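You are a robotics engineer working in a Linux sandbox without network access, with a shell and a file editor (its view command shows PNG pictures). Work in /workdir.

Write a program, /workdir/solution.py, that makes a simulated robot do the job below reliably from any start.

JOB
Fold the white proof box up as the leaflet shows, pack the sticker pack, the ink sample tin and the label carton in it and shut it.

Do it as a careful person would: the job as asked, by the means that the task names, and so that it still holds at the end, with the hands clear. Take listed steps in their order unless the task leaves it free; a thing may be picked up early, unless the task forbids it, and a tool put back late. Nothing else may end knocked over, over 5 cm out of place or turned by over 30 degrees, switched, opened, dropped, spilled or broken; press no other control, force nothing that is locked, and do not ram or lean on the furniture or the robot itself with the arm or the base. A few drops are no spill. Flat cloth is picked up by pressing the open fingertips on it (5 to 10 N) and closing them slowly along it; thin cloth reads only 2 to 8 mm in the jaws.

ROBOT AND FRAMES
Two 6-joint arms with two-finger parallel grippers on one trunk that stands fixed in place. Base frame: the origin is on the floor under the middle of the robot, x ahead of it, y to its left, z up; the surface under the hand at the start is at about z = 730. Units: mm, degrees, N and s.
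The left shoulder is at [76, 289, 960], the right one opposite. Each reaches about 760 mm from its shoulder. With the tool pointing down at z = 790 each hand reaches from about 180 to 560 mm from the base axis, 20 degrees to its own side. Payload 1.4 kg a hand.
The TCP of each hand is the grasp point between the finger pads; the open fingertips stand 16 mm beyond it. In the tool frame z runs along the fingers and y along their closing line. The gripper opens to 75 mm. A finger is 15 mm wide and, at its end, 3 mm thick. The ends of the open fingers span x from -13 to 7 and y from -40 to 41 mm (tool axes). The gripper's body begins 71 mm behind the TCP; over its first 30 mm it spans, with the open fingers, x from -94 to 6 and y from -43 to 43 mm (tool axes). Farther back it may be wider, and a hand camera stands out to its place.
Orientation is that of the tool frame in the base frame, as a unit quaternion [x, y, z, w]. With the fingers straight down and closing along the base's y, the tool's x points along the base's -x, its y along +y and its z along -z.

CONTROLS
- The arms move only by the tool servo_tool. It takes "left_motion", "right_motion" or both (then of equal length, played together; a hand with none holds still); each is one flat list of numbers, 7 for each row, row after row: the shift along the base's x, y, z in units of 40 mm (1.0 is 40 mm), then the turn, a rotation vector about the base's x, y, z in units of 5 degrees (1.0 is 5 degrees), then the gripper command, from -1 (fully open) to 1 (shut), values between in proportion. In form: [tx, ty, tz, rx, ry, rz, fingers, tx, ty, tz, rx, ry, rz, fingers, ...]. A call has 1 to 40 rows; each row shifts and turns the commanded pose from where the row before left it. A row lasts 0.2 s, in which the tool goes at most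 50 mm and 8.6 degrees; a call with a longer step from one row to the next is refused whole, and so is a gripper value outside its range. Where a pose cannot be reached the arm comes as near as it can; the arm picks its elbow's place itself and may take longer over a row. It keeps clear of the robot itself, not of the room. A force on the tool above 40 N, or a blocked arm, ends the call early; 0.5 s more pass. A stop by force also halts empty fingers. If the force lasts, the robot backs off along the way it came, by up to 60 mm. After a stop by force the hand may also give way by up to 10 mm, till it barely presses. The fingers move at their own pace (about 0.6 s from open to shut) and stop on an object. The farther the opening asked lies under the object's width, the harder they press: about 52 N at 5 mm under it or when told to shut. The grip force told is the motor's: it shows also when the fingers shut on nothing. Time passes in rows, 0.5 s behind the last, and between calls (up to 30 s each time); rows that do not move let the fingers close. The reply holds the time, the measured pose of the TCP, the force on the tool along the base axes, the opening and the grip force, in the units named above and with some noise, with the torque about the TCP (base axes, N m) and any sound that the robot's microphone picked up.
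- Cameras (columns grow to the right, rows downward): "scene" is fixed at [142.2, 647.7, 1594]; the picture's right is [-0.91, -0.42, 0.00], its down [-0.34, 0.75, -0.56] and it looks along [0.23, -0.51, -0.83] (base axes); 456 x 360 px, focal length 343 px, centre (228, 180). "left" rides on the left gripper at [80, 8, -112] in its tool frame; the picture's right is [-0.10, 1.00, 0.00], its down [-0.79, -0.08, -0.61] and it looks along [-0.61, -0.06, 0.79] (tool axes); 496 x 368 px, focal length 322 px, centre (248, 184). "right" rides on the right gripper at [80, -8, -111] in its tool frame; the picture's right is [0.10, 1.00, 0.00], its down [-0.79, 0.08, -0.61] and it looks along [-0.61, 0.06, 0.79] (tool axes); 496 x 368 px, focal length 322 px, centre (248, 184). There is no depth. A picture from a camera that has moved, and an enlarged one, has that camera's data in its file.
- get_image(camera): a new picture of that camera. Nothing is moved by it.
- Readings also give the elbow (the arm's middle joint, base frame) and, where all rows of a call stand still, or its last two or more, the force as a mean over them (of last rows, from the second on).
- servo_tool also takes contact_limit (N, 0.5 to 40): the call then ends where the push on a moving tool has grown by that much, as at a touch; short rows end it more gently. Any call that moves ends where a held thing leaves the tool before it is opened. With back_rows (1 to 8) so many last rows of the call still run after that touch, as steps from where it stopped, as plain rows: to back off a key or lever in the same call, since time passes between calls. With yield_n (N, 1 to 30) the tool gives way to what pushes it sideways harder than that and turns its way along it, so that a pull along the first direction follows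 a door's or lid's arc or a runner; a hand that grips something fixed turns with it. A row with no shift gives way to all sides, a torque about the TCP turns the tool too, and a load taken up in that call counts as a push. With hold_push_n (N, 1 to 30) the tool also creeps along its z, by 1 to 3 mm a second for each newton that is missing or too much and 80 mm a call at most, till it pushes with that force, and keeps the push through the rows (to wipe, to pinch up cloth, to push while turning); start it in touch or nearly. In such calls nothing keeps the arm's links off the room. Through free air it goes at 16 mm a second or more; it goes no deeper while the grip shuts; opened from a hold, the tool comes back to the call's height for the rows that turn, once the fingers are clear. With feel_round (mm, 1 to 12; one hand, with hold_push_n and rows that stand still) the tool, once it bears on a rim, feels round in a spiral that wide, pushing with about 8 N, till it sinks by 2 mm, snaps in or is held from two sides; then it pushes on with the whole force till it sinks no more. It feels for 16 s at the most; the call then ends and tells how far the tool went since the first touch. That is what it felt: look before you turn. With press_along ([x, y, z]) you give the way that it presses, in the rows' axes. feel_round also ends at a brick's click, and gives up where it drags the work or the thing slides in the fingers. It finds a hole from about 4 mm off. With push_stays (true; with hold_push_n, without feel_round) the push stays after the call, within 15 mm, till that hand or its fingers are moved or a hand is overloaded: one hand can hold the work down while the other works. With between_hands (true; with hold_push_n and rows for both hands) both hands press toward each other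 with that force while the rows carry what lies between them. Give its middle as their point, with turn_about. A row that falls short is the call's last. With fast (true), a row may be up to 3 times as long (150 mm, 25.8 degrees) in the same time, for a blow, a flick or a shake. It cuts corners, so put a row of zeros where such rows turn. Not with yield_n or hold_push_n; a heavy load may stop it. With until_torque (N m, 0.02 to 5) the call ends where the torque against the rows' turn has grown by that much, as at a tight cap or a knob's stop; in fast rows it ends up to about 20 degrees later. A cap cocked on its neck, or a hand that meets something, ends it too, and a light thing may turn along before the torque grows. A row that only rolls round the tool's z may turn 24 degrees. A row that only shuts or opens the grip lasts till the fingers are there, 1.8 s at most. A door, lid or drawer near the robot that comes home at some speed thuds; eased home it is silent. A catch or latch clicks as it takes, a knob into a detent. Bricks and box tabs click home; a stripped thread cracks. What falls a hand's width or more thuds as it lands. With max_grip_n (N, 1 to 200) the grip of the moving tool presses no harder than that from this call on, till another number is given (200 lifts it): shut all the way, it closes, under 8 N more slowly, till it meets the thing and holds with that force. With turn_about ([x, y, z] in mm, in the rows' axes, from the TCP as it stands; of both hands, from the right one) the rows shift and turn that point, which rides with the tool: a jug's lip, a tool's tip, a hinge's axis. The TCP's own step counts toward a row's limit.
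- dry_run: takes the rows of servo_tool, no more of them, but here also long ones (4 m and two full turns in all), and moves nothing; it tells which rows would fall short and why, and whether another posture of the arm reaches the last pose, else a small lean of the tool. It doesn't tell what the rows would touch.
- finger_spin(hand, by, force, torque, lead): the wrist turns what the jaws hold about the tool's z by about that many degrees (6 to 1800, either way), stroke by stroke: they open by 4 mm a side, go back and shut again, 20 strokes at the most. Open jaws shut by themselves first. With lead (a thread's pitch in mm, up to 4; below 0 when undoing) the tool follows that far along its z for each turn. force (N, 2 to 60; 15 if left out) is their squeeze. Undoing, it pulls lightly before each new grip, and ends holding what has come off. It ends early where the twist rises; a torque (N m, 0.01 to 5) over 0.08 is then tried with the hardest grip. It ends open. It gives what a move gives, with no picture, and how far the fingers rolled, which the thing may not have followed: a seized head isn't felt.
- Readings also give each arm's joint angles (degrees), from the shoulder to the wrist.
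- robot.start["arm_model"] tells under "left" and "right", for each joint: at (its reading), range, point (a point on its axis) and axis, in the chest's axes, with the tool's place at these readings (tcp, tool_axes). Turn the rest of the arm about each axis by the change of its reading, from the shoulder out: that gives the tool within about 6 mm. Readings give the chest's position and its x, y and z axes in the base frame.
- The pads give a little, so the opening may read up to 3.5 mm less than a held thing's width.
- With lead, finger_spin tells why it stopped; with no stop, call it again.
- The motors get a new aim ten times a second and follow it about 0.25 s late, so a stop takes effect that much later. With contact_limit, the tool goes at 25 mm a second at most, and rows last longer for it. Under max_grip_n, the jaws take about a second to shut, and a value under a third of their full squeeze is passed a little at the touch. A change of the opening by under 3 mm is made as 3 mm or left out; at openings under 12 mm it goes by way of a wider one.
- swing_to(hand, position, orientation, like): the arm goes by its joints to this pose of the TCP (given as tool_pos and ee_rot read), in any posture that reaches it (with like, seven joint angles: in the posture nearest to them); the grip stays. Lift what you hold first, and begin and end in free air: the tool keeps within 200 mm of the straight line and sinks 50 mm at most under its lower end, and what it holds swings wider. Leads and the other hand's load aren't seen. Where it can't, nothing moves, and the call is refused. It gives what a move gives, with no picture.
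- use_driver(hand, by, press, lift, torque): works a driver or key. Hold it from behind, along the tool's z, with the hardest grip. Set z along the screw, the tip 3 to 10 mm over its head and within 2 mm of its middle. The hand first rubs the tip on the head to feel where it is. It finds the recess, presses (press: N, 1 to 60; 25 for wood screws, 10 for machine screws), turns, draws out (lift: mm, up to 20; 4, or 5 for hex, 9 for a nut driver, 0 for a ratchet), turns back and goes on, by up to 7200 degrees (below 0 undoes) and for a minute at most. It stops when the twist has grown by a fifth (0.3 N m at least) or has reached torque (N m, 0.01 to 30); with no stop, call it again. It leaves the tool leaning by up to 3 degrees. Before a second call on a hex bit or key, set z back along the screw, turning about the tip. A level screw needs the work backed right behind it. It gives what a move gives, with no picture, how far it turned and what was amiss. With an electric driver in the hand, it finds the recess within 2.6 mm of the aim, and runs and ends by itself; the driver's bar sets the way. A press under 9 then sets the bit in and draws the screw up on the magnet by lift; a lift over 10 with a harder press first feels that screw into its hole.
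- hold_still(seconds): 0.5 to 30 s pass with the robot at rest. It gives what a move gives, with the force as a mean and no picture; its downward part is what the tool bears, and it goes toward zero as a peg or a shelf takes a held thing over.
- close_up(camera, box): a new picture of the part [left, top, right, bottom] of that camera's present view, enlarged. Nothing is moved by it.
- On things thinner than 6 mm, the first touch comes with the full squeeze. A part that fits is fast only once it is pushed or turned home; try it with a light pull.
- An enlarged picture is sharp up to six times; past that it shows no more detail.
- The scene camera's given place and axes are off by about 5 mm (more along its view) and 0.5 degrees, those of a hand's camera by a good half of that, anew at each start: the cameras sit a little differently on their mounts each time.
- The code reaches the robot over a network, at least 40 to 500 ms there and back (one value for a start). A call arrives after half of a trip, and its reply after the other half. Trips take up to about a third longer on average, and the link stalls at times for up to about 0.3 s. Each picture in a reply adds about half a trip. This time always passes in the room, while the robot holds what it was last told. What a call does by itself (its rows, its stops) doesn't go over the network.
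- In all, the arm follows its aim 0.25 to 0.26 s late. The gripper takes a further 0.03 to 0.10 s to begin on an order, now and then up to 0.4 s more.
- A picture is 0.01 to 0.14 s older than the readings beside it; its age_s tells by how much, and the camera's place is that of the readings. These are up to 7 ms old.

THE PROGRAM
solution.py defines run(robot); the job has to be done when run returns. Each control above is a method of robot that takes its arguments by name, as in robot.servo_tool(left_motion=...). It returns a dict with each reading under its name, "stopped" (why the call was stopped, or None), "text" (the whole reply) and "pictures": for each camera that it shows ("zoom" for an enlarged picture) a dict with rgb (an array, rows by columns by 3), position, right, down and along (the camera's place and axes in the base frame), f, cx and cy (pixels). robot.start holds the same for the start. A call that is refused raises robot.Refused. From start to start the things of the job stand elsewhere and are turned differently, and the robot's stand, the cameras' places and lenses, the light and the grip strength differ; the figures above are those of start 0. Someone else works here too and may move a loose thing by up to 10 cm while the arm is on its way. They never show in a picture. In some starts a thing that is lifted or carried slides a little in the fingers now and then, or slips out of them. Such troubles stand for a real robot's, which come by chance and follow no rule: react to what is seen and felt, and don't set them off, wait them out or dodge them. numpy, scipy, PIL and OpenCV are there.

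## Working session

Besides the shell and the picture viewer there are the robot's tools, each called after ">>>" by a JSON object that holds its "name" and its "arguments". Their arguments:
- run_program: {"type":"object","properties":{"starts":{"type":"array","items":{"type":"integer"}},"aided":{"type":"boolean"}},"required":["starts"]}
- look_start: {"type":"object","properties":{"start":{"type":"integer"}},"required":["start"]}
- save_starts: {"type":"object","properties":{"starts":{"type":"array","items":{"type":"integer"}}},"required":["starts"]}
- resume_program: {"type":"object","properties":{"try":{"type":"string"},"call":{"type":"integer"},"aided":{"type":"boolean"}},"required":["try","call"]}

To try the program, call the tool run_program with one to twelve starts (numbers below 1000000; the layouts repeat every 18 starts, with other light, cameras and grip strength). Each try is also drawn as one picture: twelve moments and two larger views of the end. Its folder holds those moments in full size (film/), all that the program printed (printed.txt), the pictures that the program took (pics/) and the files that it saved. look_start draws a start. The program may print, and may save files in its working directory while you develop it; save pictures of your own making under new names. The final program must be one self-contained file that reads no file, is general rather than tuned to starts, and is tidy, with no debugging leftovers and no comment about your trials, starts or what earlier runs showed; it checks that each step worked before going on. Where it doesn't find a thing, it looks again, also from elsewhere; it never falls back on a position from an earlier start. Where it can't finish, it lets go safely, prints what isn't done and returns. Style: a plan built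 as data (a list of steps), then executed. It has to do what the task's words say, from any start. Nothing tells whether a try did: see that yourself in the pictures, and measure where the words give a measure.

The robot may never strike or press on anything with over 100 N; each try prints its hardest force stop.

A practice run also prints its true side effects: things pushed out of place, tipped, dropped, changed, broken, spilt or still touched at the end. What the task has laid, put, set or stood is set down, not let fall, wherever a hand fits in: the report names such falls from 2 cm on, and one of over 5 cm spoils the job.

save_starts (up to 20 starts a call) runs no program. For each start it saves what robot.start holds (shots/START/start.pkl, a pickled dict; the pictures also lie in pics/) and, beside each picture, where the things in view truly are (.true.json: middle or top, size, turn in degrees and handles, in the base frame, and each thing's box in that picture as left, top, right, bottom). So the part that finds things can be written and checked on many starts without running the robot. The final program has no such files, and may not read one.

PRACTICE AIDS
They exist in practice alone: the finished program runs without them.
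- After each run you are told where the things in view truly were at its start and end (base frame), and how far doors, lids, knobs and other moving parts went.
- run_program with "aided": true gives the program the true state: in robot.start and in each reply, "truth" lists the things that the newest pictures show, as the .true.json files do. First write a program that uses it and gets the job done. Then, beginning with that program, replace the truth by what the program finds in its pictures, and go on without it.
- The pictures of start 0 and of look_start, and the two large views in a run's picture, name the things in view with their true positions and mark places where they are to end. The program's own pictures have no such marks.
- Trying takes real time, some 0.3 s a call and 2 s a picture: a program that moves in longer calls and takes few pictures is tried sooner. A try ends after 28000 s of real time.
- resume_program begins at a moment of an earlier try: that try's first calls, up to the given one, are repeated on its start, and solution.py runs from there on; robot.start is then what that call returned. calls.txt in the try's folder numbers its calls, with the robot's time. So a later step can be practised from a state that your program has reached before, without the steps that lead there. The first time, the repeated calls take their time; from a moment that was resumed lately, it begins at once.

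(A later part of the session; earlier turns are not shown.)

```bash
cd /workdir; cat src/2_arms.py src/5_hands.py
```

```text
# ---------------------------------------------------------------- arms

JOINTS = [0, 1, 3, 4, 5, 6]
STIFFNESS = vec(80, 80, 80, 10, 10, 10)          # N m per radian
FRICTION = vec(.15, .6, .4, .5, .2, .1)          # degrees by which a moving joint trails
SAG = vec(-.15, -.27, -.89, -1.1, .14, 0) / 50   # unread bending per degree of posture
SAG_ZERO = vec(40, 20, 95, 55, 90, 0)
MOST_LEAD = 115                                  # mm by which the aim may lie beyond the tool without a stop
STRETCHED = vec(0, 0, 90, 0, 90, 0)


class Chain:
    """Forward and inverse kinematics of one arm as its motors read it."""

    def __init__(self, start, hand):
        m = start['arm_model'][hand]
        chest = vec(0, 0, 960)
        self.at = np.array(m['at'])[JOINTS]
        self.range = np.array(m['range'])[JOINTS]
        self.points = np.array(m['point'])[JOINTS] + chest
        self.axes = np.array([unit(np.array(a)) for a in np.array(m['axis'])[JOINTS]])
        self.tool = Frame(m['tcp'] + chest, Rot.from_matrix(np.array(m['tool_axes']).T).as_matrix())
        self.tool, self.points, turns = self.links(STRETCHED)
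        self.at, self.axes = STRETCHED, np.round(self.turned_axes(turns))
        self.wrist = self.tool.inv()(vec(self.points[4, 0], *self.points[5, 1:]))

    def links(self, q):
        """The tool's frame, each joint's point, and the turn of the link that it carries."""
        F, points, turns = Frame(), [], []
        for p, a, d in zip(self.points, self.axes, q - self.at):
            points.append(F(p))
            F = F * about(p, a, d)
            turns.append(F.R)
        return F * self.tool, np.array(points), np.array(turns)

    def turned_axes(self, turns):
        return np.einsum('nij,nj->ni', turns, self.axes)

    def solve(self, T):
        """Joint angles for a tool frame, and how many degrees they keep from their limits."""
        P, A = self.points, self.axes
        w = T(self.wrist) - P[0]
        az = np.arctan2(w[1], w[0])
        M = turn(Z, -np.degrees(az)) @ T.R @ self.tool.R.T
        pitch, side, roll = np.arctan2(-M[2, 0], M[0, 0]), np.arcsin(np.clip(M[1, 0], -1, 1)), np.arctan2(-M[1, 2], M[1, 1])
        plane = (P[:, 0] - P[0, 0]) + 1j * (P[:, 2] - P[0, 2])
        upper, fore = plane[2] - plane[1], plane[3] - plane[2]
        d = np.hypot(w[0], w[1]) + 1j * w[2] - (P[4, 0] - P[3, 0]) * np.exp(-1j * pitch) - plane[1]
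        c = (abs(d) ** 2 + abs(upper) ** 2 - abs(fore) ** 2) / (2 * abs(d) * abs(upper))
        elbow = abs(upper) * np.exp(1j * (np.angle(d) + np.arccos(np.clip(c, -1, 1))))
        q2, q23 = -np.angle(elbow / upper), -np.angle((d - elbow) / fore)
        q = STRETCHED + wrap(np.degrees([az * A[0, 2], q2, q23 - q2, pitch - q23, side * A[4, 2], roll * A[5, 0]]))
        stretch = (abs(upper) + abs(fore) - abs(d) - 4) / 2
        return q, min((q - self.range[:, 0]).min(), (self.range[:, 1] - q).min(), stretch)


class Way:
    """One leg of a motion: where the tool goes, its opening, and the forces it is to put on things there."""

    def __init__(self, tool=None, width=None, push=(), twist=(0, 0, 0), rows=None, speed=25, by_joints=False):
        self.twist = 1000 * np.array(twist, float)
        self.tool, self.width, self.push, self.rows, self.speed, self.by_joints = tool, width, push, rows, speed, by_joints


class Arm:
    """One arm: its true pose from the readings, and rows that make up for its soft, sticky joints."""

    def __init__(self, start, hand):
        self.hand, self.chain = hand, Chain(start, hand)
        self.error = np.zeros(15)       # joint offsets, shift of the foot, shift and turn of the camera; learnt from pictures
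        self.read(start)
        p = start['pictures'][hand]
        axes = Rot.from_matrix(np.array([p['right'], p['down'], p['along']]).T).as_matrix()
        self.mount = self.told.inv() * Frame(p['position'], axes)
        self.width = self.opening
        self.resync()

    def read(self, reply):
        h = self.hand
        self.q = np.array(reply[h + '_joint angles'])[JOINTS]
        self.told = Frame(reply[h + '_tool_pos'], Rot.from_quat(reply[h + '_ee_rot']).as_matrix())
        self.opening, self.force = reply[h + '_gripper_width'], np.array(reply[h + '_contact_force'])
        self.torque, self.squeeze = np.array(reply[h + '_wrist_torque']), reply[h + '_gripper_force']

    def resync(self, lost=False):
        """After a stop the robot's aim is about where the tool stands."""
        self.command, self.goal, self.wrench = self.told, self.q.copy(), np.zeros(6)
        self.slide, self.extra, self.lost, self.push = np.zeros(6), np.zeros(6), lost, ()

    def lose(self, aim, rows):
        """After a row that fell short the robot's aim lies somewhere near that row's end."""
        self.resync(True)
        for row in np.array(rows):
            aim = Frame(aim.p + 40 * row[:3], from_rotvec(5 * row[3:6]) @ aim.R)
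        self.command = aim

    def true(self, q=None, error=None):
        q, e = self.q if q is None else q, self.error if error is None else error
        T = self.chain.links(q + e[:6] + SAG * (q - SAG_ZERO))[0]
        return Frame(T.p + e[6:9], T.R)

    def camera(self, q, error=None):
        e = self.error if error is None else error
        return self.true(q, e) * Frame(self.mount.p + e[9:12], self.mount.R @ from_rotvec(e[12:]))

    def miss(self, T):
        return np.linalg.norm(self.true()(tip()) - T(tip()))

    def solve(self, T):
        q, _ = self.chain.solve(Frame(T.p - self.error[6:9], T.R))
        q = (q - self.error[:6] + SAG * SAG_ZERO) / (1 + SAG)
        return q, min(_, (q - self.chain.range[:, 0]).min(), (self.chain.range[:, 1] - q).min())

    def rows(self, ways):
        out, before = [], dict(vars(self))
        for way in ways:
            q0, T0, w0 = self.goal, self.true(self.goal), self.wrench
            T1 = T0 if way.tool is None else way.tool
            q1, w1 = self.solve(T1)[0], np.r_[0, 0, 0, way.twist]
            for at, force in way.push:
                w1 += np.r_[force, np.cross(T1.R @ at, force)]
            swing = rotvec(T1.R @ T0.R.T)
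            n = way.rows or int(np.ceil(max(1, np.linalg.norm(T1.p - T0.p) / way.speed, np.linalg.norm(swing) / min(7.5, way.speed / 4),
                                            np.linalg.norm((w1 - w0)[:3]) / 4)))
            self.width, self.push = self.width if way.width is None else way.width, way.push
            for f in np.arange(1, n + 1) / n:
                q, margin = (q0 + f * (q1 - q0), 9) if way.by_joints else self.solve(
                    Frame(T0.p + f * (T1.p - T0.p), from_rotvec(f * swing) @ T0.R))
                if margin < -2:
                    vars(self).update(before)
                    raise OutOfReach(f'the {self.hand} hand does not reach')
                out += self.step(q, w0 + f * (w1 - w0))
        return out

    def load(self, q, wrench):
        """How far each joint's aim has to lie ahead for a force and torque, and how far the tool's aim then does."""
        T, P, turns = self.chain.links(q)
        A = self.chain.turned_axes(turns)
        load = (np.cross(A, T.p - P) @ wrench[:3] + A @ wrench[3:]) / 1000 / STIFFNESS
        lead = np.linalg.norm(load @ np.cross(A, T.p - P))
        return np.degrees(load) * min(1, MOST_LEAD / (1e-9 + lead)), lead

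    def within_limits(self, q):
        return np.clip(q, *(self.chain.range + (.5, -.5)).T)

    def pressing(self, q, force):
        """The joints' aim for a downward force."""
        return self.within_limits(q + self.load(q, vec(0, 0, -force, 0, 0, 0))[0])

    def step(self, q, wrench):
        load = self.load(q, wrench)[0]
        pressing = (np.abs(load) > 1) & (np.abs(q - self.goal) < .6)
        self.slide = np.where(pressing, np.sign(load), np.clip(self.slide + (q - self.goal) / .15, -1, 1))
        self.goal, self.wrench = q, wrench
        T = self.chain.links(self.within_limits(q + self.extra + FRICTION * self.slide + load))[0]
        shift, swing = T.p - self.command.p, rotvec(T.R @ self.command.R.T)
        n = int(np.ceil(max(1, np.linalg.norm(shift) / 49, np.linalg.norm(swing) / 8.4)))
        self.command = T
        return [[*shift / 40 / n, *swing / 5 / n, float(np.clip(1 - self.width / 37.5, -1, 1))]] * n

    def insist(self, gain=.8):
        """Under a load that is not known well: aim farther by what the joints still miss."""
        most = np.degrees(vec(5, 9, 7, 3, 3, 2) / STIFFNESS)
        self.extra = np.clip(self.extra + gain * (self.goal - self.q), -most, most)


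def tip(side=0, width=0):
    """The end of a finger (side 1 or -1), or the point between both, in the tool frame."""
    return vec(-3, side * width / 2, 16)


def placed(R, at, point=tip()):
    """The tool frame with axes R that has its given point at a place."""
    return Frame(at - R @ point, R)
# ---------------------------------------------------------------- moving the hands

OPEN = 75
STOPPED = 'the commanded pose is now the measured one'
CRUISE = 72      # the fingertips' height over the table on their way
DOWN = np.diag([-1., 1, -1])
INWARD, FORWARD = np.eye(6)[:2]     # turns of the two joints at the shoulder
PARK = {'left': [(290, 480, 900), (230, 520, 900), (150, 530, 900)], 'right': [(300, -330, 930)]}
BALLS = np.array([      # what the robot keeps clear of itself: link, middle and radius; the hand's in the tool frame
    (5, -3, 0, 0, 20), (5, -20, 0, -45, 24), *((5, x, y, -64, 14) for x in (-86, -44, -2) for y in (-55, 55)), (5, -92, 0, -92, 15),
    (5, 88, 0, -122, 16), (5, 45, 0, -120, 14), (5, -44, 0, -110, 28), (5, -45, 0, -158, 33),
    (4, 5, 0, -25, 33), (4, 3, 0, 29, 35), (3, 52, 0, 67, 33), (3, 20, 0, 5, 47), (3, 0, 0, 0, 48),
    (2, 205, 0, 65, 39), (2, 160, 0, 57, 37), (2, 115, 0, 57, 38), (2, 61, 0, 46, 50), (2, 0, 0, 0, 52),
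    *((1, 0, 0, z, 46) for z in (200, 150, 100, 50, 0)), (0, 0, 0, -10, 50)])
HAND, LIMB, UPPER = BALLS[:, 0] == 5, np.isin(BALLS[:, 0], (2, 3, 4)), BALLS[:, 0] < 2
NOBODY = np.zeros((0, 4))
BLOCKS = np.array([[(-94, -43, -101), (6, 43, -71)], [(-80, -38, -200), (-8, 38, -101)],
                   [(0, -12, -125), (70, 12, -100)], [(62, -24, -140), (106, 24, -98)]], float)
WITH_FINGERS = np.r_[BLOCKS, [[(-13, -43, -71), (7, 43, 16)]]]
CORNERS = np.array([c for low, high in BLOCKS for c in product(*zip(low, high))])


def fingers(tilt=0, lean=0, flip=1):
    """Tool axes in a crease's frame: fingers down, closing across the crease, leaned along it, then tilted inward."""
    return turn(Y, -tilt) @ turn(X, lean) @ np.array([flip * Y, flip * X, -Z]).T


def spheres(arm, q):
    """Balls that cover the hand and its arm."""
    T, points, turns = arm.chain.links(q)
    points[5], turns[5] = T.p, T.R
    return np.c_[points[BALLS[:, 0]] + np.einsum('nij,nj->ni', turns[BALLS[:, 0]], BALLS[:, 1:4]), BALLS[:, 4]]


def occupied(arm):
    """The same where the arm is, and where it aims."""
    return np.r_[spheres(arm, arm.q), spheres(arm, arm.chain.solve(arm.command)[0])]


def silhouette(arm, other):
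    """Balls within which a hand's camera may see the robot."""
    digits = [(*T((x, side * (hand.opening / 2 + y), z)), r) for hand in (arm, other) for T in [hand.true()] for side in (1, -1)
              for x, y, z, r in ((-3, 0, 8, 17), (-10, 5, -16, 26), (-20, 10, -44, 36), (-35, 18, -72, 52))]
    return np.r_[digits, spheres(other, other.q) + (0, 0, 0, 30), [(90, y, 860, 95) for y in range(-420, 421, 70)]]


def gap(A, B):
    return (cdist(A[:, :3], B[:, :3]) - A[:, 3:] - B[:, 3:].sum(1)).min(initial=999)


def body_gap(balls):
    """How far an arm keeps from the trunk, and its hand from its own shoulder."""
    outside = np.maximum(np.abs(balls[~UPPER, :3] - (64, 0, 830)) - (100, 426, 34), 0)
    return min((np.linalg.norm(outside, axis=1) - balls[~UPPER, 3]).min() - 8, gap(balls[HAND], balls[UPPER]))


def room(T, points, blocks=BLOCKS):
    """How far the hand's body and camera keep from the table and from these points."""
    local = T.inv()(points)[:, None]
    outside = np.linalg.norm(np.maximum(np.maximum(blocks[:, 0] - local, local - blocks[:, 1]), 0), axis=2)
    return min(outside.min(initial=99), T(CORNERS)[:, 2].min() - TABLE)


def lowest(T):
    return T(np.r_[CORNERS, [tip(1, OPEN), tip(-1, OPEN)]])[:, 2].min() - TABLE


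def risen(arm, T, by, way=Z):
    """A tool frame, moved up by so much or as far as the arm reaches."""
    return next((U for rise in np.arange(by, 0, -12) for U in [T.shifted(rise * way)] if arm.solve(U)[1] > 1), T)


def aims(arm, poses, press):
    """The joints' aims while the hand presses down at the lowest of these tool frames."""
    heights = [T(tip())[2] for T in poses]
    return [arm.pressing(arm.solve(T)[0], press) for T, z in zip(poses, heights) if press and z < min(heights) + 35]


def touch(T):
    """Ways that bring the fingertips into light touch at a tool frame, so that they do not skid once they press."""
    return Way(T.shifted(-5 * Z), speed=10), Way(rows=2)


def flat(rows):
    return [float(x) for row in rows for x in row]


# What a hand has to reach: the options, each option's tool frames and cost, the panels that it may touch, and how hard it presses down.
Reach = namedtuple('Reach', 'arm options poses cost but press', defaults=[(), 0])


def action(steps):
    """An action first yields what its hand has to reach, and goes on with the option that is chosen."""
    @wraps(steps)
    def do(self, *args):
        running = steps(self, *args)
        with suppress(StopIteration):
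            self.chosen = self.choose(next(running))
            running.send(self.chosen)
    do.reach = lambda self, *args: next(steps(self, *args))
    return do


class Hands:
    """Both arms: playing motions, and choosing poses that they reach."""

    def __init__(self, robot):
        self.robot = robot
        self.left, self.right = self.arms = [Arm(robot.start, hand) for hand in ('left', 'right')]
        self.box, self.things, self.sounds = Box((420, 100, 0)), np.zeros((0, 3)), ''
        self.chosen, self.failed = None, []     # the option that was last chosen, and those that have led nowhere
        self.shunned = []                       # places of the box where a step has failed
        self.edge, self.wall = 0, 630       # where the table begins (x), and how far to the left it is known to be free (y)

    def other(self, arm):
        return self.left if arm is self.right else self.right

    def read(self, reply):
        self.sounds += ''.join(re.findall('heard:.*', reply['text']))
        for arm in self.arms:
            arm.read(reply)
        return reply['text']

    def play(self, *parts, **options):
        """Runs (arm, ways) pairs together; tells whether they ran to their end."""
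        aims = {arm: arm.command for arm, _ in parts}
        rows = {arm: arm.rows(ways) for arm, ways in parts}
        n = max(map(len, rows.values()))
        rows = {arm: r + [[0] * 6 + r[-1][6:]] * (n - len(r)) for arm, r in rows.items()}
        for i in range(0, n, 40):
            text = self.read(self.robot.servo_tool(**{arm.hand + '_motion': flat(r[i:i + 40]) for arm, r in rows.items()}, **options))
            short = re.search(r'out of reach.*?row (\d+)', text)
            if STOPPED in text:
                holding = [(arm, Way(arm.true(arm.goal), push=arm.push)) for arm in self.arms if arm.push and arm not in rows]
                for arm in self.arms:
                    self.anchor(arm)
                for arm, way in holding:
                    self.move(arm, way)
                return False
            if short:
                for arm in rows:
                    arm.lose(aims[arm], rows[arm][:i + int(short[1])])
                return False
        return True

    def move(self, arm, *ways, **options):
        return self.play((arm, ways), **options)

    def wait(self, seconds):
        self.read(self.robot.hold_still(seconds=seconds))

    def settle(self, arm, T, tolerance, tries=3, gain=.8):
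        """Aims farther as long as the fingertips fall short of a tool frame."""
        for _ in range(tries):
            if arm.miss(T) < tolerance:
                break
            arm.insist(gain)
            self.move(arm, Way(T, push=arm.push, speed=10))

    def track(self, arm, T, width=None, tolerance=2.5, push=(), **options):
        """Goes to a tool frame against a load that is not known."""
        self.move(arm, Way(T, width, push, speed=10), **options)
        self.settle(arm, T, tolerance)

    def over(self, arm, T, margin=0):
        """Tool frames from above the hand to above T, between which the joints take it clear of all things and of the other arm."""
        points, beside = np.r_[self.box.raised(), self.things], occupied(self.other(arm))

        def clearance(q):
            F, balls = arm.true(q), spheres(arm, q)
            return min(lowest(F) - CRUISE + 20, room(F, points, WITH_FINGERS), min(gap(balls, beside), self.elbow_room(balls, points)) - margin)
        for height, lift, away in sorted(product(range(CRUISE, 200, 40), range(0, 33, 8), (0, 12, 24)), key=lambda way: np.dot(way, (1, 6, 4))):
            q0, q1 = (arm.solve(risen(arm, F, height - lowest(F)))[0] for F in (arm.true(), T))
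            detour = -lift * FORWARD - away * INWARD
            stops = [q0, q0 + detour, q1 + detour, q1] if lift or away else [q0, q1]
            ends = [(q, clearance(q)) for q in (q0, q1)]
            path = [q for a, b in zip(stops, stops[1:]) for q in np.linspace(a, b, 2 + int(np.abs(b - a).max() / 4))]
            if all(clearance(q) > min(12, *(free + np.linalg.norm(q - end) - 2 for end, free in ends)) for q in path):
                return [arm.true(q) for q in stops]
        raise OutOfReach(f'the {arm.hand} hand finds no free way')

    def anchor(self, arm):
        """Sets the robot's aim anew where a stop has left it in doubt."""
        T = arm.told
        arm.resync(True)
        with suppress(self.robot.Refused):
            text = self.read(self.robot.swing_to(hand=arm.hand, position=flat([T.p]), orientation=flat([Rot.from_matrix(T.R).as_quat()]),
                                                 like=flat([np.insert(arm.q, 2, 0)])))
            arm.lost = STOPPED in text

    def travel(self, arm, T, width=None, tolerance=.8):
        """Up, over the box and down to a tool frame."""
        for margin in (0, 0, 15, 30):
            first, *stops = self.over(arm, T, margin)
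            arm.extra[:] = 0
            if arm.lost:
                self.move(arm, Way(first, speed=30))
                self.anchor(arm)
            if self.move(arm, Way(first, speed=30), *(Way(F, width, speed=36, by_joints=True) for F in stops), Way(T)):
                arm.lost |= arm.miss(T) > 9
                return self.settle(arm, T, tolerance)
        raise Trouble(f'the {arm.hand} hand is held up on its way')

    def park(self, arm):
        points = np.r_[self.box.raised(), self.things]
        T = max((Frame(place, DOWN) for place in PARK[arm.hand]), key=lambda T: min(40, room(T, points, WITH_FINGERS)))
        if arm.miss(T) > 40:
            self.travel(arm, T, tolerance=40)

    def let_go(self, arm, width=None):
        """Eases off, opens the fingers, and draws back along them."""
        arm.extra[:] = 0
        T = arm.true()
        self.move(arm, Way(T, rows=2), Way(T, width, rows=1 if width is None else 4), max_grip_n=45)
        up = max((risen(arm, T, 72, way) for way in (-1.25 * T.R[:, 2], .9 * Z)), key=lambda U: np.linalg.norm(U.p - T.p))
        if not self.move(arm, Way(up)):
            self.move(arm, Way(up))
        self.settle(arm, up, 8)

    def elbow_room(self, balls, points):
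        """How far an arm keeps from the robot's body and the wall, and its wrist and forearm from these points."""
        return min(body_gap(balls), self.wall - (balls[:, 1] + balls[:, 3]).max(), gap(balls[LIMB], points))

    def ease(self, arm, poses, points, beside, press=0):
        """How comfortably an arm takes these tool frames: degrees from joint limits, or millimetres from things and from these balls."""
        worst, postures = 12, []
        for T in poses:
            q, margin = arm.solve(T)
            x, _, z = T(tip())
            worst = min(worst, margin, x - self.edge + 12 if z < TABLE + 7 else 99)
            if worst < 0:
                return worst - 20
            postures.append(q)
        worst = min(worst, *(room(T, points) - 3 for T in poses))
        for i, q in enumerate(postures + aims(arm, poses, press)):
            if worst > 0:
                balls = spheres(arm, q)
                worst = min(worst, self.elbow_room(balls, points if i < len(poses) else NOBODY) / 2, gap(balls, beside) / 2 - 2)
        return worst

    def passes(self, arm, poses, press=0):
        """Asks the robot whether it would go over to these tool frames and through them."""
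        try:
            stops = [arm.solve(T)[0] for T in self.over(arm, poses[0])]
            path = [q for a, b in zip(stops, stops[1:]) for q in np.linspace(a, b, 2 + int(np.abs(b - a).max() / 25))[1:]]
            rows, last = [], arm.command
            for q in stops[:1] + path + [arm.solve(T)[0] for T in poses] + aims(arm, poses, press):
                T = arm.chain.links(q)[0]
                rows.append([*(T.p - last.p) / 40, *rotvec(T.R @ last.R.T) / 5, 0])
                last = T
            return 'would fall short' not in self.robot.dry_run(**{arm.hand + '_motion': flat(rows)})['text']
        except (OutOfReach, self.robot.Refused):
            return False

    def rated(self, reach, beside):
        """Each option with its ease."""
        points = np.r_[self.box.raised(reach.but), self.things]
        return ((option, self.ease(reach.arm, reach.poses(*option), points, beside, reach.press)) for option in reach.options)

    def feasible(self, reach, beside=NOBODY):
        return any(ease > 1.5 for _, ease in self.rated(reach, beside))

    def ranked(self, reach, beside):
        """The options whose tool frames can be taken, the best first."""
        costs = {option: reach.cost(*option) - ease + 6 * self.failed.count(option) for option, ease in self.rated(reach, beside) if ease > .5}
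        return sorted(costs, key=costs.get)

    def choose(self, reach):
        for option in self.ranked(reach, occupied(self.other(reach.arm)))[:12]:
            if self.passes(reach.arm, reach.poses(*option), reach.press):
                return option
        raise OutOfReach(f'the {reach.arm.hand} hand does not reach')

    def swept(self, act, arm, *args):
        """For each of the best ways to do an action, balls that cover the arm throughout it."""
        reach = act.reach(self, arm, *args)
        return [np.concatenate([spheres(arm, arm.solve(T)[0]) for T in reach.poses(*option)]) for option in self.ranked(reach, NOBODY)[:3]]
```

```bash
cd /workdir; cat src/7_folding.py src/6_eyes.py
```

```text
# ---------------------------------------------------------------- folding

SPRING = .59    # the share of its deepest fold that a crease keeps
ALONG = {'side': (-40, -20, 0, 20, 40), 'wall': (-15, 0, 15), 'wing': (-20, 0, 20), 'flap': (-20, 0, 20)}
SIDES = ['left side', 'right side']
EARS = ['left back ear', 'right back ear', 'left front ear', 'right front ear']
TRAY = dict.fromkeys(['left side', 'right side', 'left front ear', 'right front ear', 'front wall', 'wall top', 'inner wall'], 90)
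PINCHED = 10.5  # the opening at which the front wall, an ear and the inner wall lie close


def corner_drop(lean):
    """How far a leaning finger's corner stands out under the middle of its end."""
    return 5 * abs(sin(lean))


class Folder(Eyes):
    """Moving the blank, and folding its panels."""

    @action
    def slide(self, arm, pose):
        """Presses on the box's floor with the open fingertips and slides it to a place, without turning it."""
        pose = np.r_[pose[:2], self.box.pose[2]]

        def grips(yaw, lean):
            return [F * placed(turn(Z, yaw) @ fingers(0, lean), (3 + corner_drop(lean)) * Z) for F in (self.box.frame(), planar(*pose))]
        T0, T1 = grips(*(yield Reach(arm, product(range(0, 360, 30), range(-30, 31, 15)), grips, lambda yaw, lean: .2 * abs(lean), press=14)))
        down = [(tip(), -14 * Z)]
        drag = [(tip(), -14 * Z + 6 * (T1.p - T0.p) / (10 + np.linalg.norm(T1.p - T0.p)))]
        self.travel(arm, T0.shifted(20 * Z), OPEN, tolerance=3)
        self.move(arm, *touch(T0), Way(T0, push=down), Way(T0, push=drag), Way(T1, push=drag, speed=12), Way(T1, push=drag, rows=3))
        T = arm.true()
        self.move(arm, Way(T, push=down, rows=2), Way(T, rows=1), Way(T.shifted(45 * Z)))
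        self.box = self.box.moved(pose)

    def handles(self):
        return [name for name in SIDES if self.box.angle[name] > 55]

    @action
    def carry(self, arm, pose):
        """Takes a standing side by its faces, and slides and turns the box to a place."""
        def grip(box, side, along, flip, lean, r=32):
            angle = box.angle[SIDES[side]]
            return box.crease(SIDES[side]) * placed(fingers(angle - 90, lean, flip), vec(r * cos(angle), along, MID + r * sin(angle)))

        def poses(*how):
            return [grip(box, *how, r) for box in (self.box, self.box.moved(pose)) for r in (70, 32)]
        options = product(map(SIDES.index, self.handles()), (0, -25, 25), (1, -1), (0, -20, 20))
        above, T0, after, T1 = poses(*(yield Reach(arm, options, poses, lambda side, along, flip, lean: .1 * (abs(along) + abs(lean)))))
        self.travel(arm, above, 26, tolerance=2)
        self.move(arm, Way(T0, speed=15), Way(None, 0, rows=5), max_grip_n=30)
        self.move(arm, Way(T1.shifted(Z), speed=12), Way(None, rows=2), Way(None, 24, rows=4), Way(after))
        self.box = self.box.moved(pose)

    @action
    def hold(self, arm, spots, work):
        """Presses the blank down at one of these spots with the shut fingertips, well clear of the other hand's work."""
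        def pose(u, v, yaw, lean, z=2):
            return self.box.frame() * placed(turn(Z, yaw) @ fingers(0, lean), vec(u, v, z + corner_drop(lean)))

        @lru_cache(maxsize=None)
        def clearances(*how):
            q = arm.solve(pose(*how))[0]
            balls = np.r_[spheres(arm, q), spheres(arm, arm.pressing(q, 16))]
            return [gap(balls, other) for other in swept]
        swept, backed = self.swept(*work), [spot for spot in spots if self.box.frame()((*spot, 0))[0] > self.edge + 15]
        options = ((*spot, *how) for spot in backed for how in product(range(0, 360, 30), range(-40, 41, 20)))
        options = (how for how in options if arm.solve(pose(*how))[1] > 0 and max(clearances(*how), default=0) > 12)
        how = yield Reach(arm, options, lambda *how: [pose(*how), pose(*how, 70)],
                          lambda *how: .05 * abs(how[3]) - .4 * max(min(60, free) - 12 * i for i, free in enumerate(clearances(*how))), press=16)
        self.travel(arm, pose(*how, 15), 0, tolerance=3)
        self.move(arm, *touch(pose(*how)), Way(pose(*how), push=[(tip(), -16 * Z)]))

    @action
    def ratchet(self, arm, name, top):
        """One finger holds the blank down inside a crease, the other bites the panel's edge, and the hand tips over."""
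        C, length, now = self.box.crease(name), HINGES[name][3], max(0, self.box.angle[name])
        first, last = (length * cis(a) + 7 for a in (now, top))
        span, tilts = first.real, {min(np.angle(last / first, True), t) for t in (52, 46, 40)}
        press, grip = 26 - 4 * (now > 12), (13, 11, 15)[len(self.failed) % 3]

        def pose(along, flip, w, tilt, z=2):
            return C * placed(fingers(tilt, 0, flip), vec(-7, along, z), tip(-flip, w))

        def poses(along, flip, most):
            return [*(pose(along, flip, span, t) for t in (most, 0, most / 2)), pose(along, flip, span + 8, 0, 60)]

        def cost(along, flip, most):
            return .02 * abs(along) + .05 * arm.load(arm.solve(pose(along, flip, length, 25))[0], vec(0, 0, -20, 0, 0, 0))[1] - .8 * most
        along, flip, most = yield Reach(arm, product(ALONG[name[-4:]], (1, -1), tilts), poses, cost, [name], 25)
        at = partial(pose, along, flip)

        def way(w, tilt, ask, down, lift=0, pull=0, **timing):
            return Way(at(w, tilt), ask, [(tip(-flip, w), -down * Z), (tip(flip, w), lift * Z - pull * C.R[:, 0])], **timing)
        self.travel(arm, at(span + 9, -3, 14 + length * sin(now)), span + 9, tolerance=1.2)
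        self.move(arm, *touch(at(span + 9, -3)), way(span + 9, -3, span + 9, press - 7, -6))
        self.move(arm, way(span, -3, span - 22, press - 7, -6, 2, rows=9), max_grip_n=grip)
        for tilts in ((0, 3, 6), (10, 14), (18, 22), np.linspace(22, max(22, most), 6)[1:]):
            ways = [way(span - .15 * max(0, t - 22), t, span - 22, press - .15 * max(0, t - 22), min(t - 2, 3), 2, rows=3) for t in tilts]
            if not self.move(arm, *ways, max_grip_n=grip) or (now < 12 and arm.opening < span - 19):
                break
        else:
            self.wait(6)
        w = min(arm.opening + 25, OPEN)
        self.move(arm, way(w, tilts[-1], w, 16, rows=3), way(w, 6, w, 6, speed=14), Way(at(w, 6, 4)), Way(at(w, 6, 16 + length)), max_grip_n=45)

    @action
    def roll(self, arm, name, top):
        """Takes a standing panel by its faces and bends it over."""
        C, now = self.box.crease(name), self.box.angle[name]
        start, end = max(now, 75), min(88, SPRING * top + 8)

        def pose(along, flip, angle, r=10):
            return C * placed(fingers(angle - 90, 0, flip), vec(r * cos(angle), along, MID + r * sin(angle)))

        def poses(along, flip, most):
            return [*(pose(along, flip, a) for a in np.linspace(most, start, 3)), pose(along, flip, start, 60)]
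        along, flip, top = yield Reach(arm, product(ALONG[name[-4:]], (1, -1), {min(top, t) for t in range(128, 153, 3)}), poses,
                                       lambda along, flip, most: .02 * abs(along) - most, [name], 10)
        at, w = partial(pose, along, flip), 26 + 2 * HINGES[name][3] * sin(start - now)
        self.travel(arm, at(start, 55), w, tolerance=1.5)
        self.move(arm, Way(at(start, 10 + w / 2 * cos(start)), speed=15), Way(at(start), 0, rows=6), max_grip_n=45)
        self.move(arm, *[Way(at(start + f * (top - start)), push=[(tip(), -(3 + 7 * f) * Z)], twist=-.6 * f * C.R[:, 1], rows=1) for f in np.linspace(0, 1, 30)])
        self.wait(12)
        self.move(arm, *[Way(at(a), rows=1) for a in np.linspace(top, end, 16)], Way(None, 30, rows=3), Way(at(end, 60)))

    @action
    def lay(self, arm, name, top):
        """One finger holds the blank down well inside a crease while the other closes on the standing panel and lays it over."""
        C, length, now = self.box.crease(name), HINGES[name][3], self.box.angle[name]
        foot, path = -min(OPEN - 8 - length * cos(now), length + 4), []
        for angle in np.linspace(now, top, 9):
            spot = (.68 * length - 2j) * cis(angle) - foot
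            tilt = np.angle(spot, True)
            path.append((angle, max(abs(spot), length * cos(angle - tilt) - foot * cos(tilt)), tilt))

        def pose(along, flip, w, tilt, z=2):
            return C * placed(fingers(tilt, 0, flip), vec(foot, along, z), tip(-flip, w))

        def cost(along, flip):
            return .02 * abs(along) + .05 * arm.load(arm.solve(pose(along, flip, length, 25))[0], vec(0, 0, -20, 0, 0, 0))[1]
        along, flip = yield Reach(arm, product(ALONG[name[-4:]], (1, -1)), lambda *how: [pose(*how, OPEN, 1, 60), *(pose(*how, *p[1:]) for p in path[::-3])],
                                  cost, [name], 24)
        at = partial(pose, along, flip)

        def way(w, tilt, down=0, **timing):
            return Way(at(w, tilt), w, [(tip(-flip, w), -20 * Z), (tip(flip, w), -down * Z)], **timing)
        self.travel(arm, at(OPEN, 1, 14 + length * sin(now)), OPEN, tolerance=1.5)
        self.move(arm, *touch(at(OPEN, 1)), way(OPEN, 1))
        self.move(arm, way(OPEN, .6 * path[0][2]), *[way(w, tilt, max(0, -6 * cos(a)), rows=3) for a, w, tilt in path], max_grip_n=45)
        self.wait(10)
        self.move(arm, way(min(arm.opening + 25, OPEN), path[-1][2], rows=3), way(OPEN, 4, speed=14), Way(at(OPEN, 4, 4)), Way(at(OPEN, 4, 16 + length)))

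    @action
    def roll_ear(self, arm, name, top):
        """Takes an upright ear by its faces and turns it round its crease."""
        side, at, out, _ = HINGES[name]
        outward, start = np.sign(at[0]), self.box.angle[name]

        def pose(flip, lean, wall, angle, up=0):
            R = np.array([np.cross(flip * Z, -outward * X), flip * Z, -outward * X]).T @ turn(Y, lean)
            return self.box.bent({side: wall, name: angle}).panel(name) * placed(R, vec(outward * (116 + up), at[1] + 36 * out[1], MID))

        def poses(*how):
            return [pose(*how, start, 50), *(pose(*how, a) for a in np.linspace(start, top, 4)), pose(*how, 80, 50)]
        how = yield Reach(arm, product((1, -1), (0, -10, 10, -20, 20), (84, 88)), poses, lambda flip, lean, wall: .2 * abs(lean) + .3 * (wall - 84))
        self.travel(arm, pose(*how, start, 36), 38, tolerance=2)
        self.move(arm, Way(pose(*how, start), speed=15))
        self.move(arm, Way(None, 0, rows=4), max_grip_n=24)
        self.move(arm, *[Way(pose(*how, a), rows=1) for a in np.linspace(start, top, 21)[1:]])
        self.wait(15)
        self.move(arm, *[Way(pose(*how, a), rows=1) for a in np.linspace(top, 78, 10)[1:]], Way(None, 24, rows=3), Way(pose(*how, 78, 50)))

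    def at_front(self, lean, flip, spot, w, tilt):
        """The tool frame whose inner fingertip is at a spot: (out from the front wall's crease) + 1j * (up)."""
        lean *= np.clip((70 - spot.real) / 70, 0, 1)
        return self.box.crease('front wall') * placed(fingers(tilt, lean, flip), vec(spot.real, -40, spot.imag + corner_drop(lean)), tip(-flip, w))

    def follow_front(self, arm, how, path):
        """Leads the inner fingertip through spots, each with the opening, the hand's tilt and the finger's push."""
        for spot, w, tilt, push in path:
            T = self.at_front(*how, spot, w, tilt)
            force = [(tip(-how[1], w), self.box.crease('front wall').R @ vec(push.real, 0, push.imag))]
            self.move(arm, Way(T, w, force, speed=8), Way(T, w, force, rows=1), max_grip_n=45)
            self.settle(arm, T, 6, gain=.5)
        arm.extra[:] = 0

    @action
    def lift_front(self, arm):
        """Gets the shut fingertips under the front wall, and pushes it up against the ears."""
        edge = max(58, self.box.crease('front wall').inv()(self.box.panel('inner wall')((0, -192.6, 0)))[0])
        path = [(edge + 14 + 4j, 0, -42, 0), (edge - 9 + 4j, 0, -42, 0), (56 + 9j, 0, -42, -3 + 2j)]
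        path += [(MID * 1j + 44 * cis(wall), 0, wall / 4 - 50, 6j * cis(wall)) for wall in (30, 50, 72, 94)]
        how = yield Reach(arm, product((0, 15, 30), (1, -1)), lambda *how: [self.at_front(*how, *p[:3]) for p in path[::2]], lambda lean, flip: .1 * lean)
        self.travel(arm, self.at_front(*how, *path[0][:3]), 0, tolerance=1.5)
        self.follow_front(arm, how, path[1:])
        self.wait(6)
        self.move(arm, *(Way(self.at_front(*how, spot, 0, -38), speed=12) for spot in (30 + 36j, 70 + 36j, 100 + 60j)))

    @action
    def roll_front(self, arm):
        """Folds the inner wall over the ears with one finger, while the other keeps the front wall up, and pinches both walls together."""
        now, bent = self.box.angle['front wall'], max(36, self.box.angle['wall top'] + self.box.angle['inner wall'] + 5)
        path = []
        for wall, bend in [*((wall, bent) for wall in np.linspace(now, 90, 4)), *((90, bend) for bend in np.arange(164, bent + 6, -16)[::-1])]:
            spot = MID * 1j + 50.1 * cis(wall) + 6.7 * cis(wall + bend / 4) + (min(38, 24 + bend / 6) - 1j) * cis(wall + bend)
            span = MID * 1j + (min(30, spot.imag) - 6j) * cis(wall) - spot
            path.append((spot, min(56, abs(span)), max(-36, np.angle(span, True)), (2 + min(3, bend / 25)) * cis(wall + bend + 90)))
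        above, pinch = (path[0][0] + 32 * cis(now + bent - 90), *path[0][1:3]), (-9 + 16j, 10, 0)

        def leaves_room(how):
            q, margin = arm.solve(self.at_front(*how, *pinch))
            return margin > 0 and self.feasible(Folder.press_top.reach(self, self.other(arm), arm), spheres(arm, q) + (0, 0, 0, 4))
        how = yield Reach(arm, filter(leaves_room, product((20, 30), (1, -1))),
                          lambda *how: [self.at_front(*how, *p[:3]) for p in (above, *path[::3], pinch)], lambda lean, flip: .1 * lean)
        self.travel(arm, self.at_front(*how, *above), above[1], tolerance=1.5)
        self.follow_front(arm, how, path)
        for force in (20, 45, 45, 45):
            self.move(arm, Way(self.at_front(*how, *pinch), 0, rows=8), max_grip_n=force)
            if arm.opening < PINCHED:
                break
        self.move(arm, Way(arm.true(), 0, rows=3), max_grip_n=20)

    @action
    def press_top(self, arm, other):
        """Presses on the front wall's top while the other hand eases its pinch, so that the inner wall's tabs go down into their slots."""
        def pose(along, yaw, lean, tilt, z, out=-5):
            return self.box.crease('front wall') * placed(turn(Y, -tilt) @ turn(X, lean) @ turn(Z, yaw) @ fingers(), vec(out, along, z))
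        how = yield Reach(arm, product((68, 78), (60, 90, 120, 240, 270, 300), (-30, -20, -10, 0), (0, 10, 20, 30)),
                          lambda *how: [pose(*how, 80), pose(*how, 52)],
                          lambda along, yaw, lean, tilt: .1 * (along + abs(yaw % 180 - 90) + abs(tilt - 10)), press=30)
        pinch, out = other.true(), -5
        for _ in range(5):
            self.travel(arm, pose(*how, 75, out), 0, tolerance=2)
            self.track(arm, pose(*how, 62, out), tolerance=1)
            arm.extra[:] = 0
            for force, w in ((4, 0), (10, 0), (16, 12), (24, 15), (28, 0), (30, 15), (34, 0), (34, 12)):
                self.move(arm, Way(pose(*how, 54, out), push=[(tip(), -force * Z)], speed=4))
                aside, _, height = self.box.crease('front wall').inv()(arm.true()(tip()))
                if height < 46 - force / 3 or self.clicked():
                    break
                if w != other.width:
                    self.move(other, Way(pinch, w, rows=8), max_grip_n=20)
            if self.clicked():
                self.wait(3)
            self.let_go(arm)
            if self.clicked():
                return
            self.move(other, Way(pinch, 0, rows=8), max_grip_n=20)
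            out += 4 * np.sign(out - aside)

    def clicked(self):
        return self.sounds.count('click') >= 2
# ---------------------------------------------------------------- looking

BESIDE = [(350, -80), (540, -80), (580, -330), (380, -330)]     # spots from which the table's right part is seen
VIEWS = [(330, 0, 15), (300, 40, 40), (380, -60, 10), (420, 90, 10)]      # distance, side and slant of the looks at the box
PAIRS = [('back wall', 'lid'), ('front wall', 'inner wall')]      # creases whose angles are told only together
SIGHT = unit(vec(0, -.2, 1))    # in a camera's axes: the part of its picture that the fingers leave free


def viewpoint(arm, target, distance, yaw, pitch=0, lean=0):
    """The tool frame from which the hand's camera looks at a target."""
    R = turn(Z, yaw) @ turn(Y, pitch) @ turn(X, lean) @ DOWN
    return Frame(target - R @ (distance * arm.mount.R @ SIGHT + arm.mount.p), R)


class Eyes(Hands):
    """Taking pictures, and what is learnt from them."""

    def __init__(self, robot):
        super().__init__(robot)
        self.leaflet, self.board, self.items = None, None, {}

    def shoot(self, arm, reply=None):
        reply = reply or self.robot.get_image(camera=arm.hand)
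        return Picture(arm, reply['pictures'][arm.hand], silhouette(arm, self.other(arm)))

    def view(self, arm, T):
        self.travel(arm, T, 0, tolerance=99)
        self.wait(.5)
        return self.shoot(arm)

    def peer(self, arm, target, distance, side=0, slant=10):
        """A picture of a target, from as near to the wished distance, side and slant as the arm comes."""
        def cost(far, yaw, pitch, lean):
            return .05 * abs(far - distance) + .1 * (abs(yaw - side) + abs(lean)) + .2 * abs(pitch - slant)
        points = np.r_[self.box.raised(), self.things]
        options = [how for how in product((distance, .85 * distance, 1.2 * distance), (side - 30, side, side + 30), range(-20, 41, 15), (-20, 0, 20))
                   if room(viewpoint(arm, target, *how), points, WITH_FINGERS) > 25]
        how = self.choose(Reach(arm, options, lambda *how: [viewpoint(arm, target, *how)], cost))
        return self.view(arm, viewpoint(arm, target, *how))

    def find_blank(self):
        pictures = [self.shoot(arm, self.robot.start) for arm in self.arms]
        places = [(self.left, (300, 300, 1000)), (self.right, (300, -200, 1000)), (self.left, (250, 150, 1040))]
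        for picture in chain(pictures, (self.view(arm, Frame(place, turn(Y, 15) @ DOWN)) for arm, place in places)):
            fit = sight(self.box, picture, 250, 180, 10)
            if fit:
                self.box = fit.box
                return
        raise Trouble('the blank is not to be seen')

    def varied_views(self, arm, count=12):
        """Tool frames with the blank in view that differ as much as they can, none of them beyond it."""
        poses, B = [], self.box.frame()
        for u, v, *how in np.random.default_rng(0).uniform((-40, -80, 230, -130, -25, -35), (40, 160, 400, 130, 40, 35), (900, 6)):
            T = viewpoint(arm, B((u, v, 0)), *how)
            corners = T(np.r_[CORNERS, [tip()]])
            if ((T.R @ arm.mount.R @ SIGHT)[2] < -.68 and lowest(T) > 90 and corners[:, 0].max() < B.p[0] + 130 and corners[:, 1].max() < 560
                    and self.ease(arm, [T], self.things, occupied(self.other(arm))) > 8):
                poses.append(T)
        q = np.array([arm.solve(T)[0] for T in poses] + [arm.q])
        apart, picked = np.linalg.norm((q[:, None] - q) * (1, 1, 1, 1, 1, .5), axis=2), [len(poses)]
        for _ in range(min(count, len(poses))):
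            picked.append(apart[picked].min(0).argmax())
        last = picked.pop(0)
        while picked:
            last = picked.pop(apart[last, picked].argmin())
            yield poses[last]

    def learn_arms(self):
        """Learns each arm's errors from many views of the flat blank; returns the pictures."""
        pictures, sightings = [], []
        for arm in self.arms[::-1]:
            self.park(self.other(arm))
            for T in self.varied_views(arm):
                if self.passes(arm, [T]):
                    pictures.append(self.view(arm, T))
                    sightings += filter(None, [sight(self.box, pictures[-1], 64, 10, 4)])
                    if len(sightings) % 4 == 1:
                        self.box = self.box.moved(calibrate(self.arms, self.box.pose, sightings))
            if sum(fit.pictures[0].arm is arm for fit in sightings) < 5:
                raise Trouble(f'the {arm.hand} camera does not see the blank')
        self.box = self.box.moved(calibrate(self.arms, self.box.pose, sightings))
        return pictures

    def survey(self):
        """Finds the blank, learns the arms' errors, and maps the table."""
        self.find_blank()
        self.park(self.left)
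        pictures = [self.peer(self.right, vec(*spot, TABLE), 420) for spot in BESIDE]
        pictures += self.learn_arms()
        for picture in pictures:
            picture.camera = picture.arm.camera(picture.q)
        for spots in ([], [(280, 200), (560, 300)], [(280, -200), (600, -150)]):
            for x, y in spots:
                arm = self.left if y > 0 else self.right
                self.park(self.other(arm))
                pictures.append(self.peer(arm, vec(x, y, TABLE), 420))
            self.edge, self.leaflet = table_edge(self.box, pictures), leaflet_points(self.box, pictures)
            self.board = board_points(pictures, self.edge)
            if self.leaflet is not None and self.board is not None:
                break
        else:
            raise Trouble('the leaflet or the board is not to be seen')
        for name in ITEMS:
            place, miss = min((find_item(name, picture, BOARD_FLOOR) for picture in pictures[:4]), key=lambda f: f[1])
            self.items[name] = place if miss < 4 else np.r_[self.board.mean(0)[:2], BOARD_FLOOR, 0]
        self.wall = max(self.wall, self.box.frame()([(-90, 340, 0), (90, 340, 0)])[:, 1].max())
        self.list_things()

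    def list_things(self):
        self.things = np.concatenate([self.leaflet, self.board, *(item_corners(*item) for item in self.items.items())])

    def locate(self, pictures, loose, *search):
        """The model of the box that these pictures bear out best, near what is known."""
        box = self.box.moved(search_pose(self.box, pictures, *search, but=loose)[0])
        pairs = [pair for pair in PAIRS if set(pair) <= set(loose)]
        for names in pairs + [(name,) for name in loose if name not in chain(*pairs)]:
            box = box.bent(search_angles(box, pictures, names))
        return Fit(box, pictures, angles=[8 if name in loose else 2.5 for name in HINGES])

    def glance(self, arm):
        """Corrects the box's place by what a camera sees from where it is, if it sees enough."""
        self.wait(.5)
        fit = self.locate([self.shoot(arm)], (), 12, 4.8, 3)
        if fit.share() > .55 and fit.matched.sum() > 25:
            self.box = self.box.moved(fit.box.pose)
        return fit

    def look(self, arm, *loose, at=(0, 0, 0), farther=0):
        """Finds anew where the box is and how these creases are folded."""
        pictures = []
        for distance, *view in VIEWS:
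            pictures.append(self.peer(arm, self.box.frame()(at), distance + farther, *view))
            for search in ((21, 7.2, 3), (120, 40, 6)) if len(pictures) > bool(loose) else ():
                fit = self.locate(pictures, loose, *search)
                if fit.share() > .6 and all(fit.share(name) > .45 for name in loose[:2]):
                    self.box = fit.box
                    return fit
        raise Trouble('the box is not to be made out')
```

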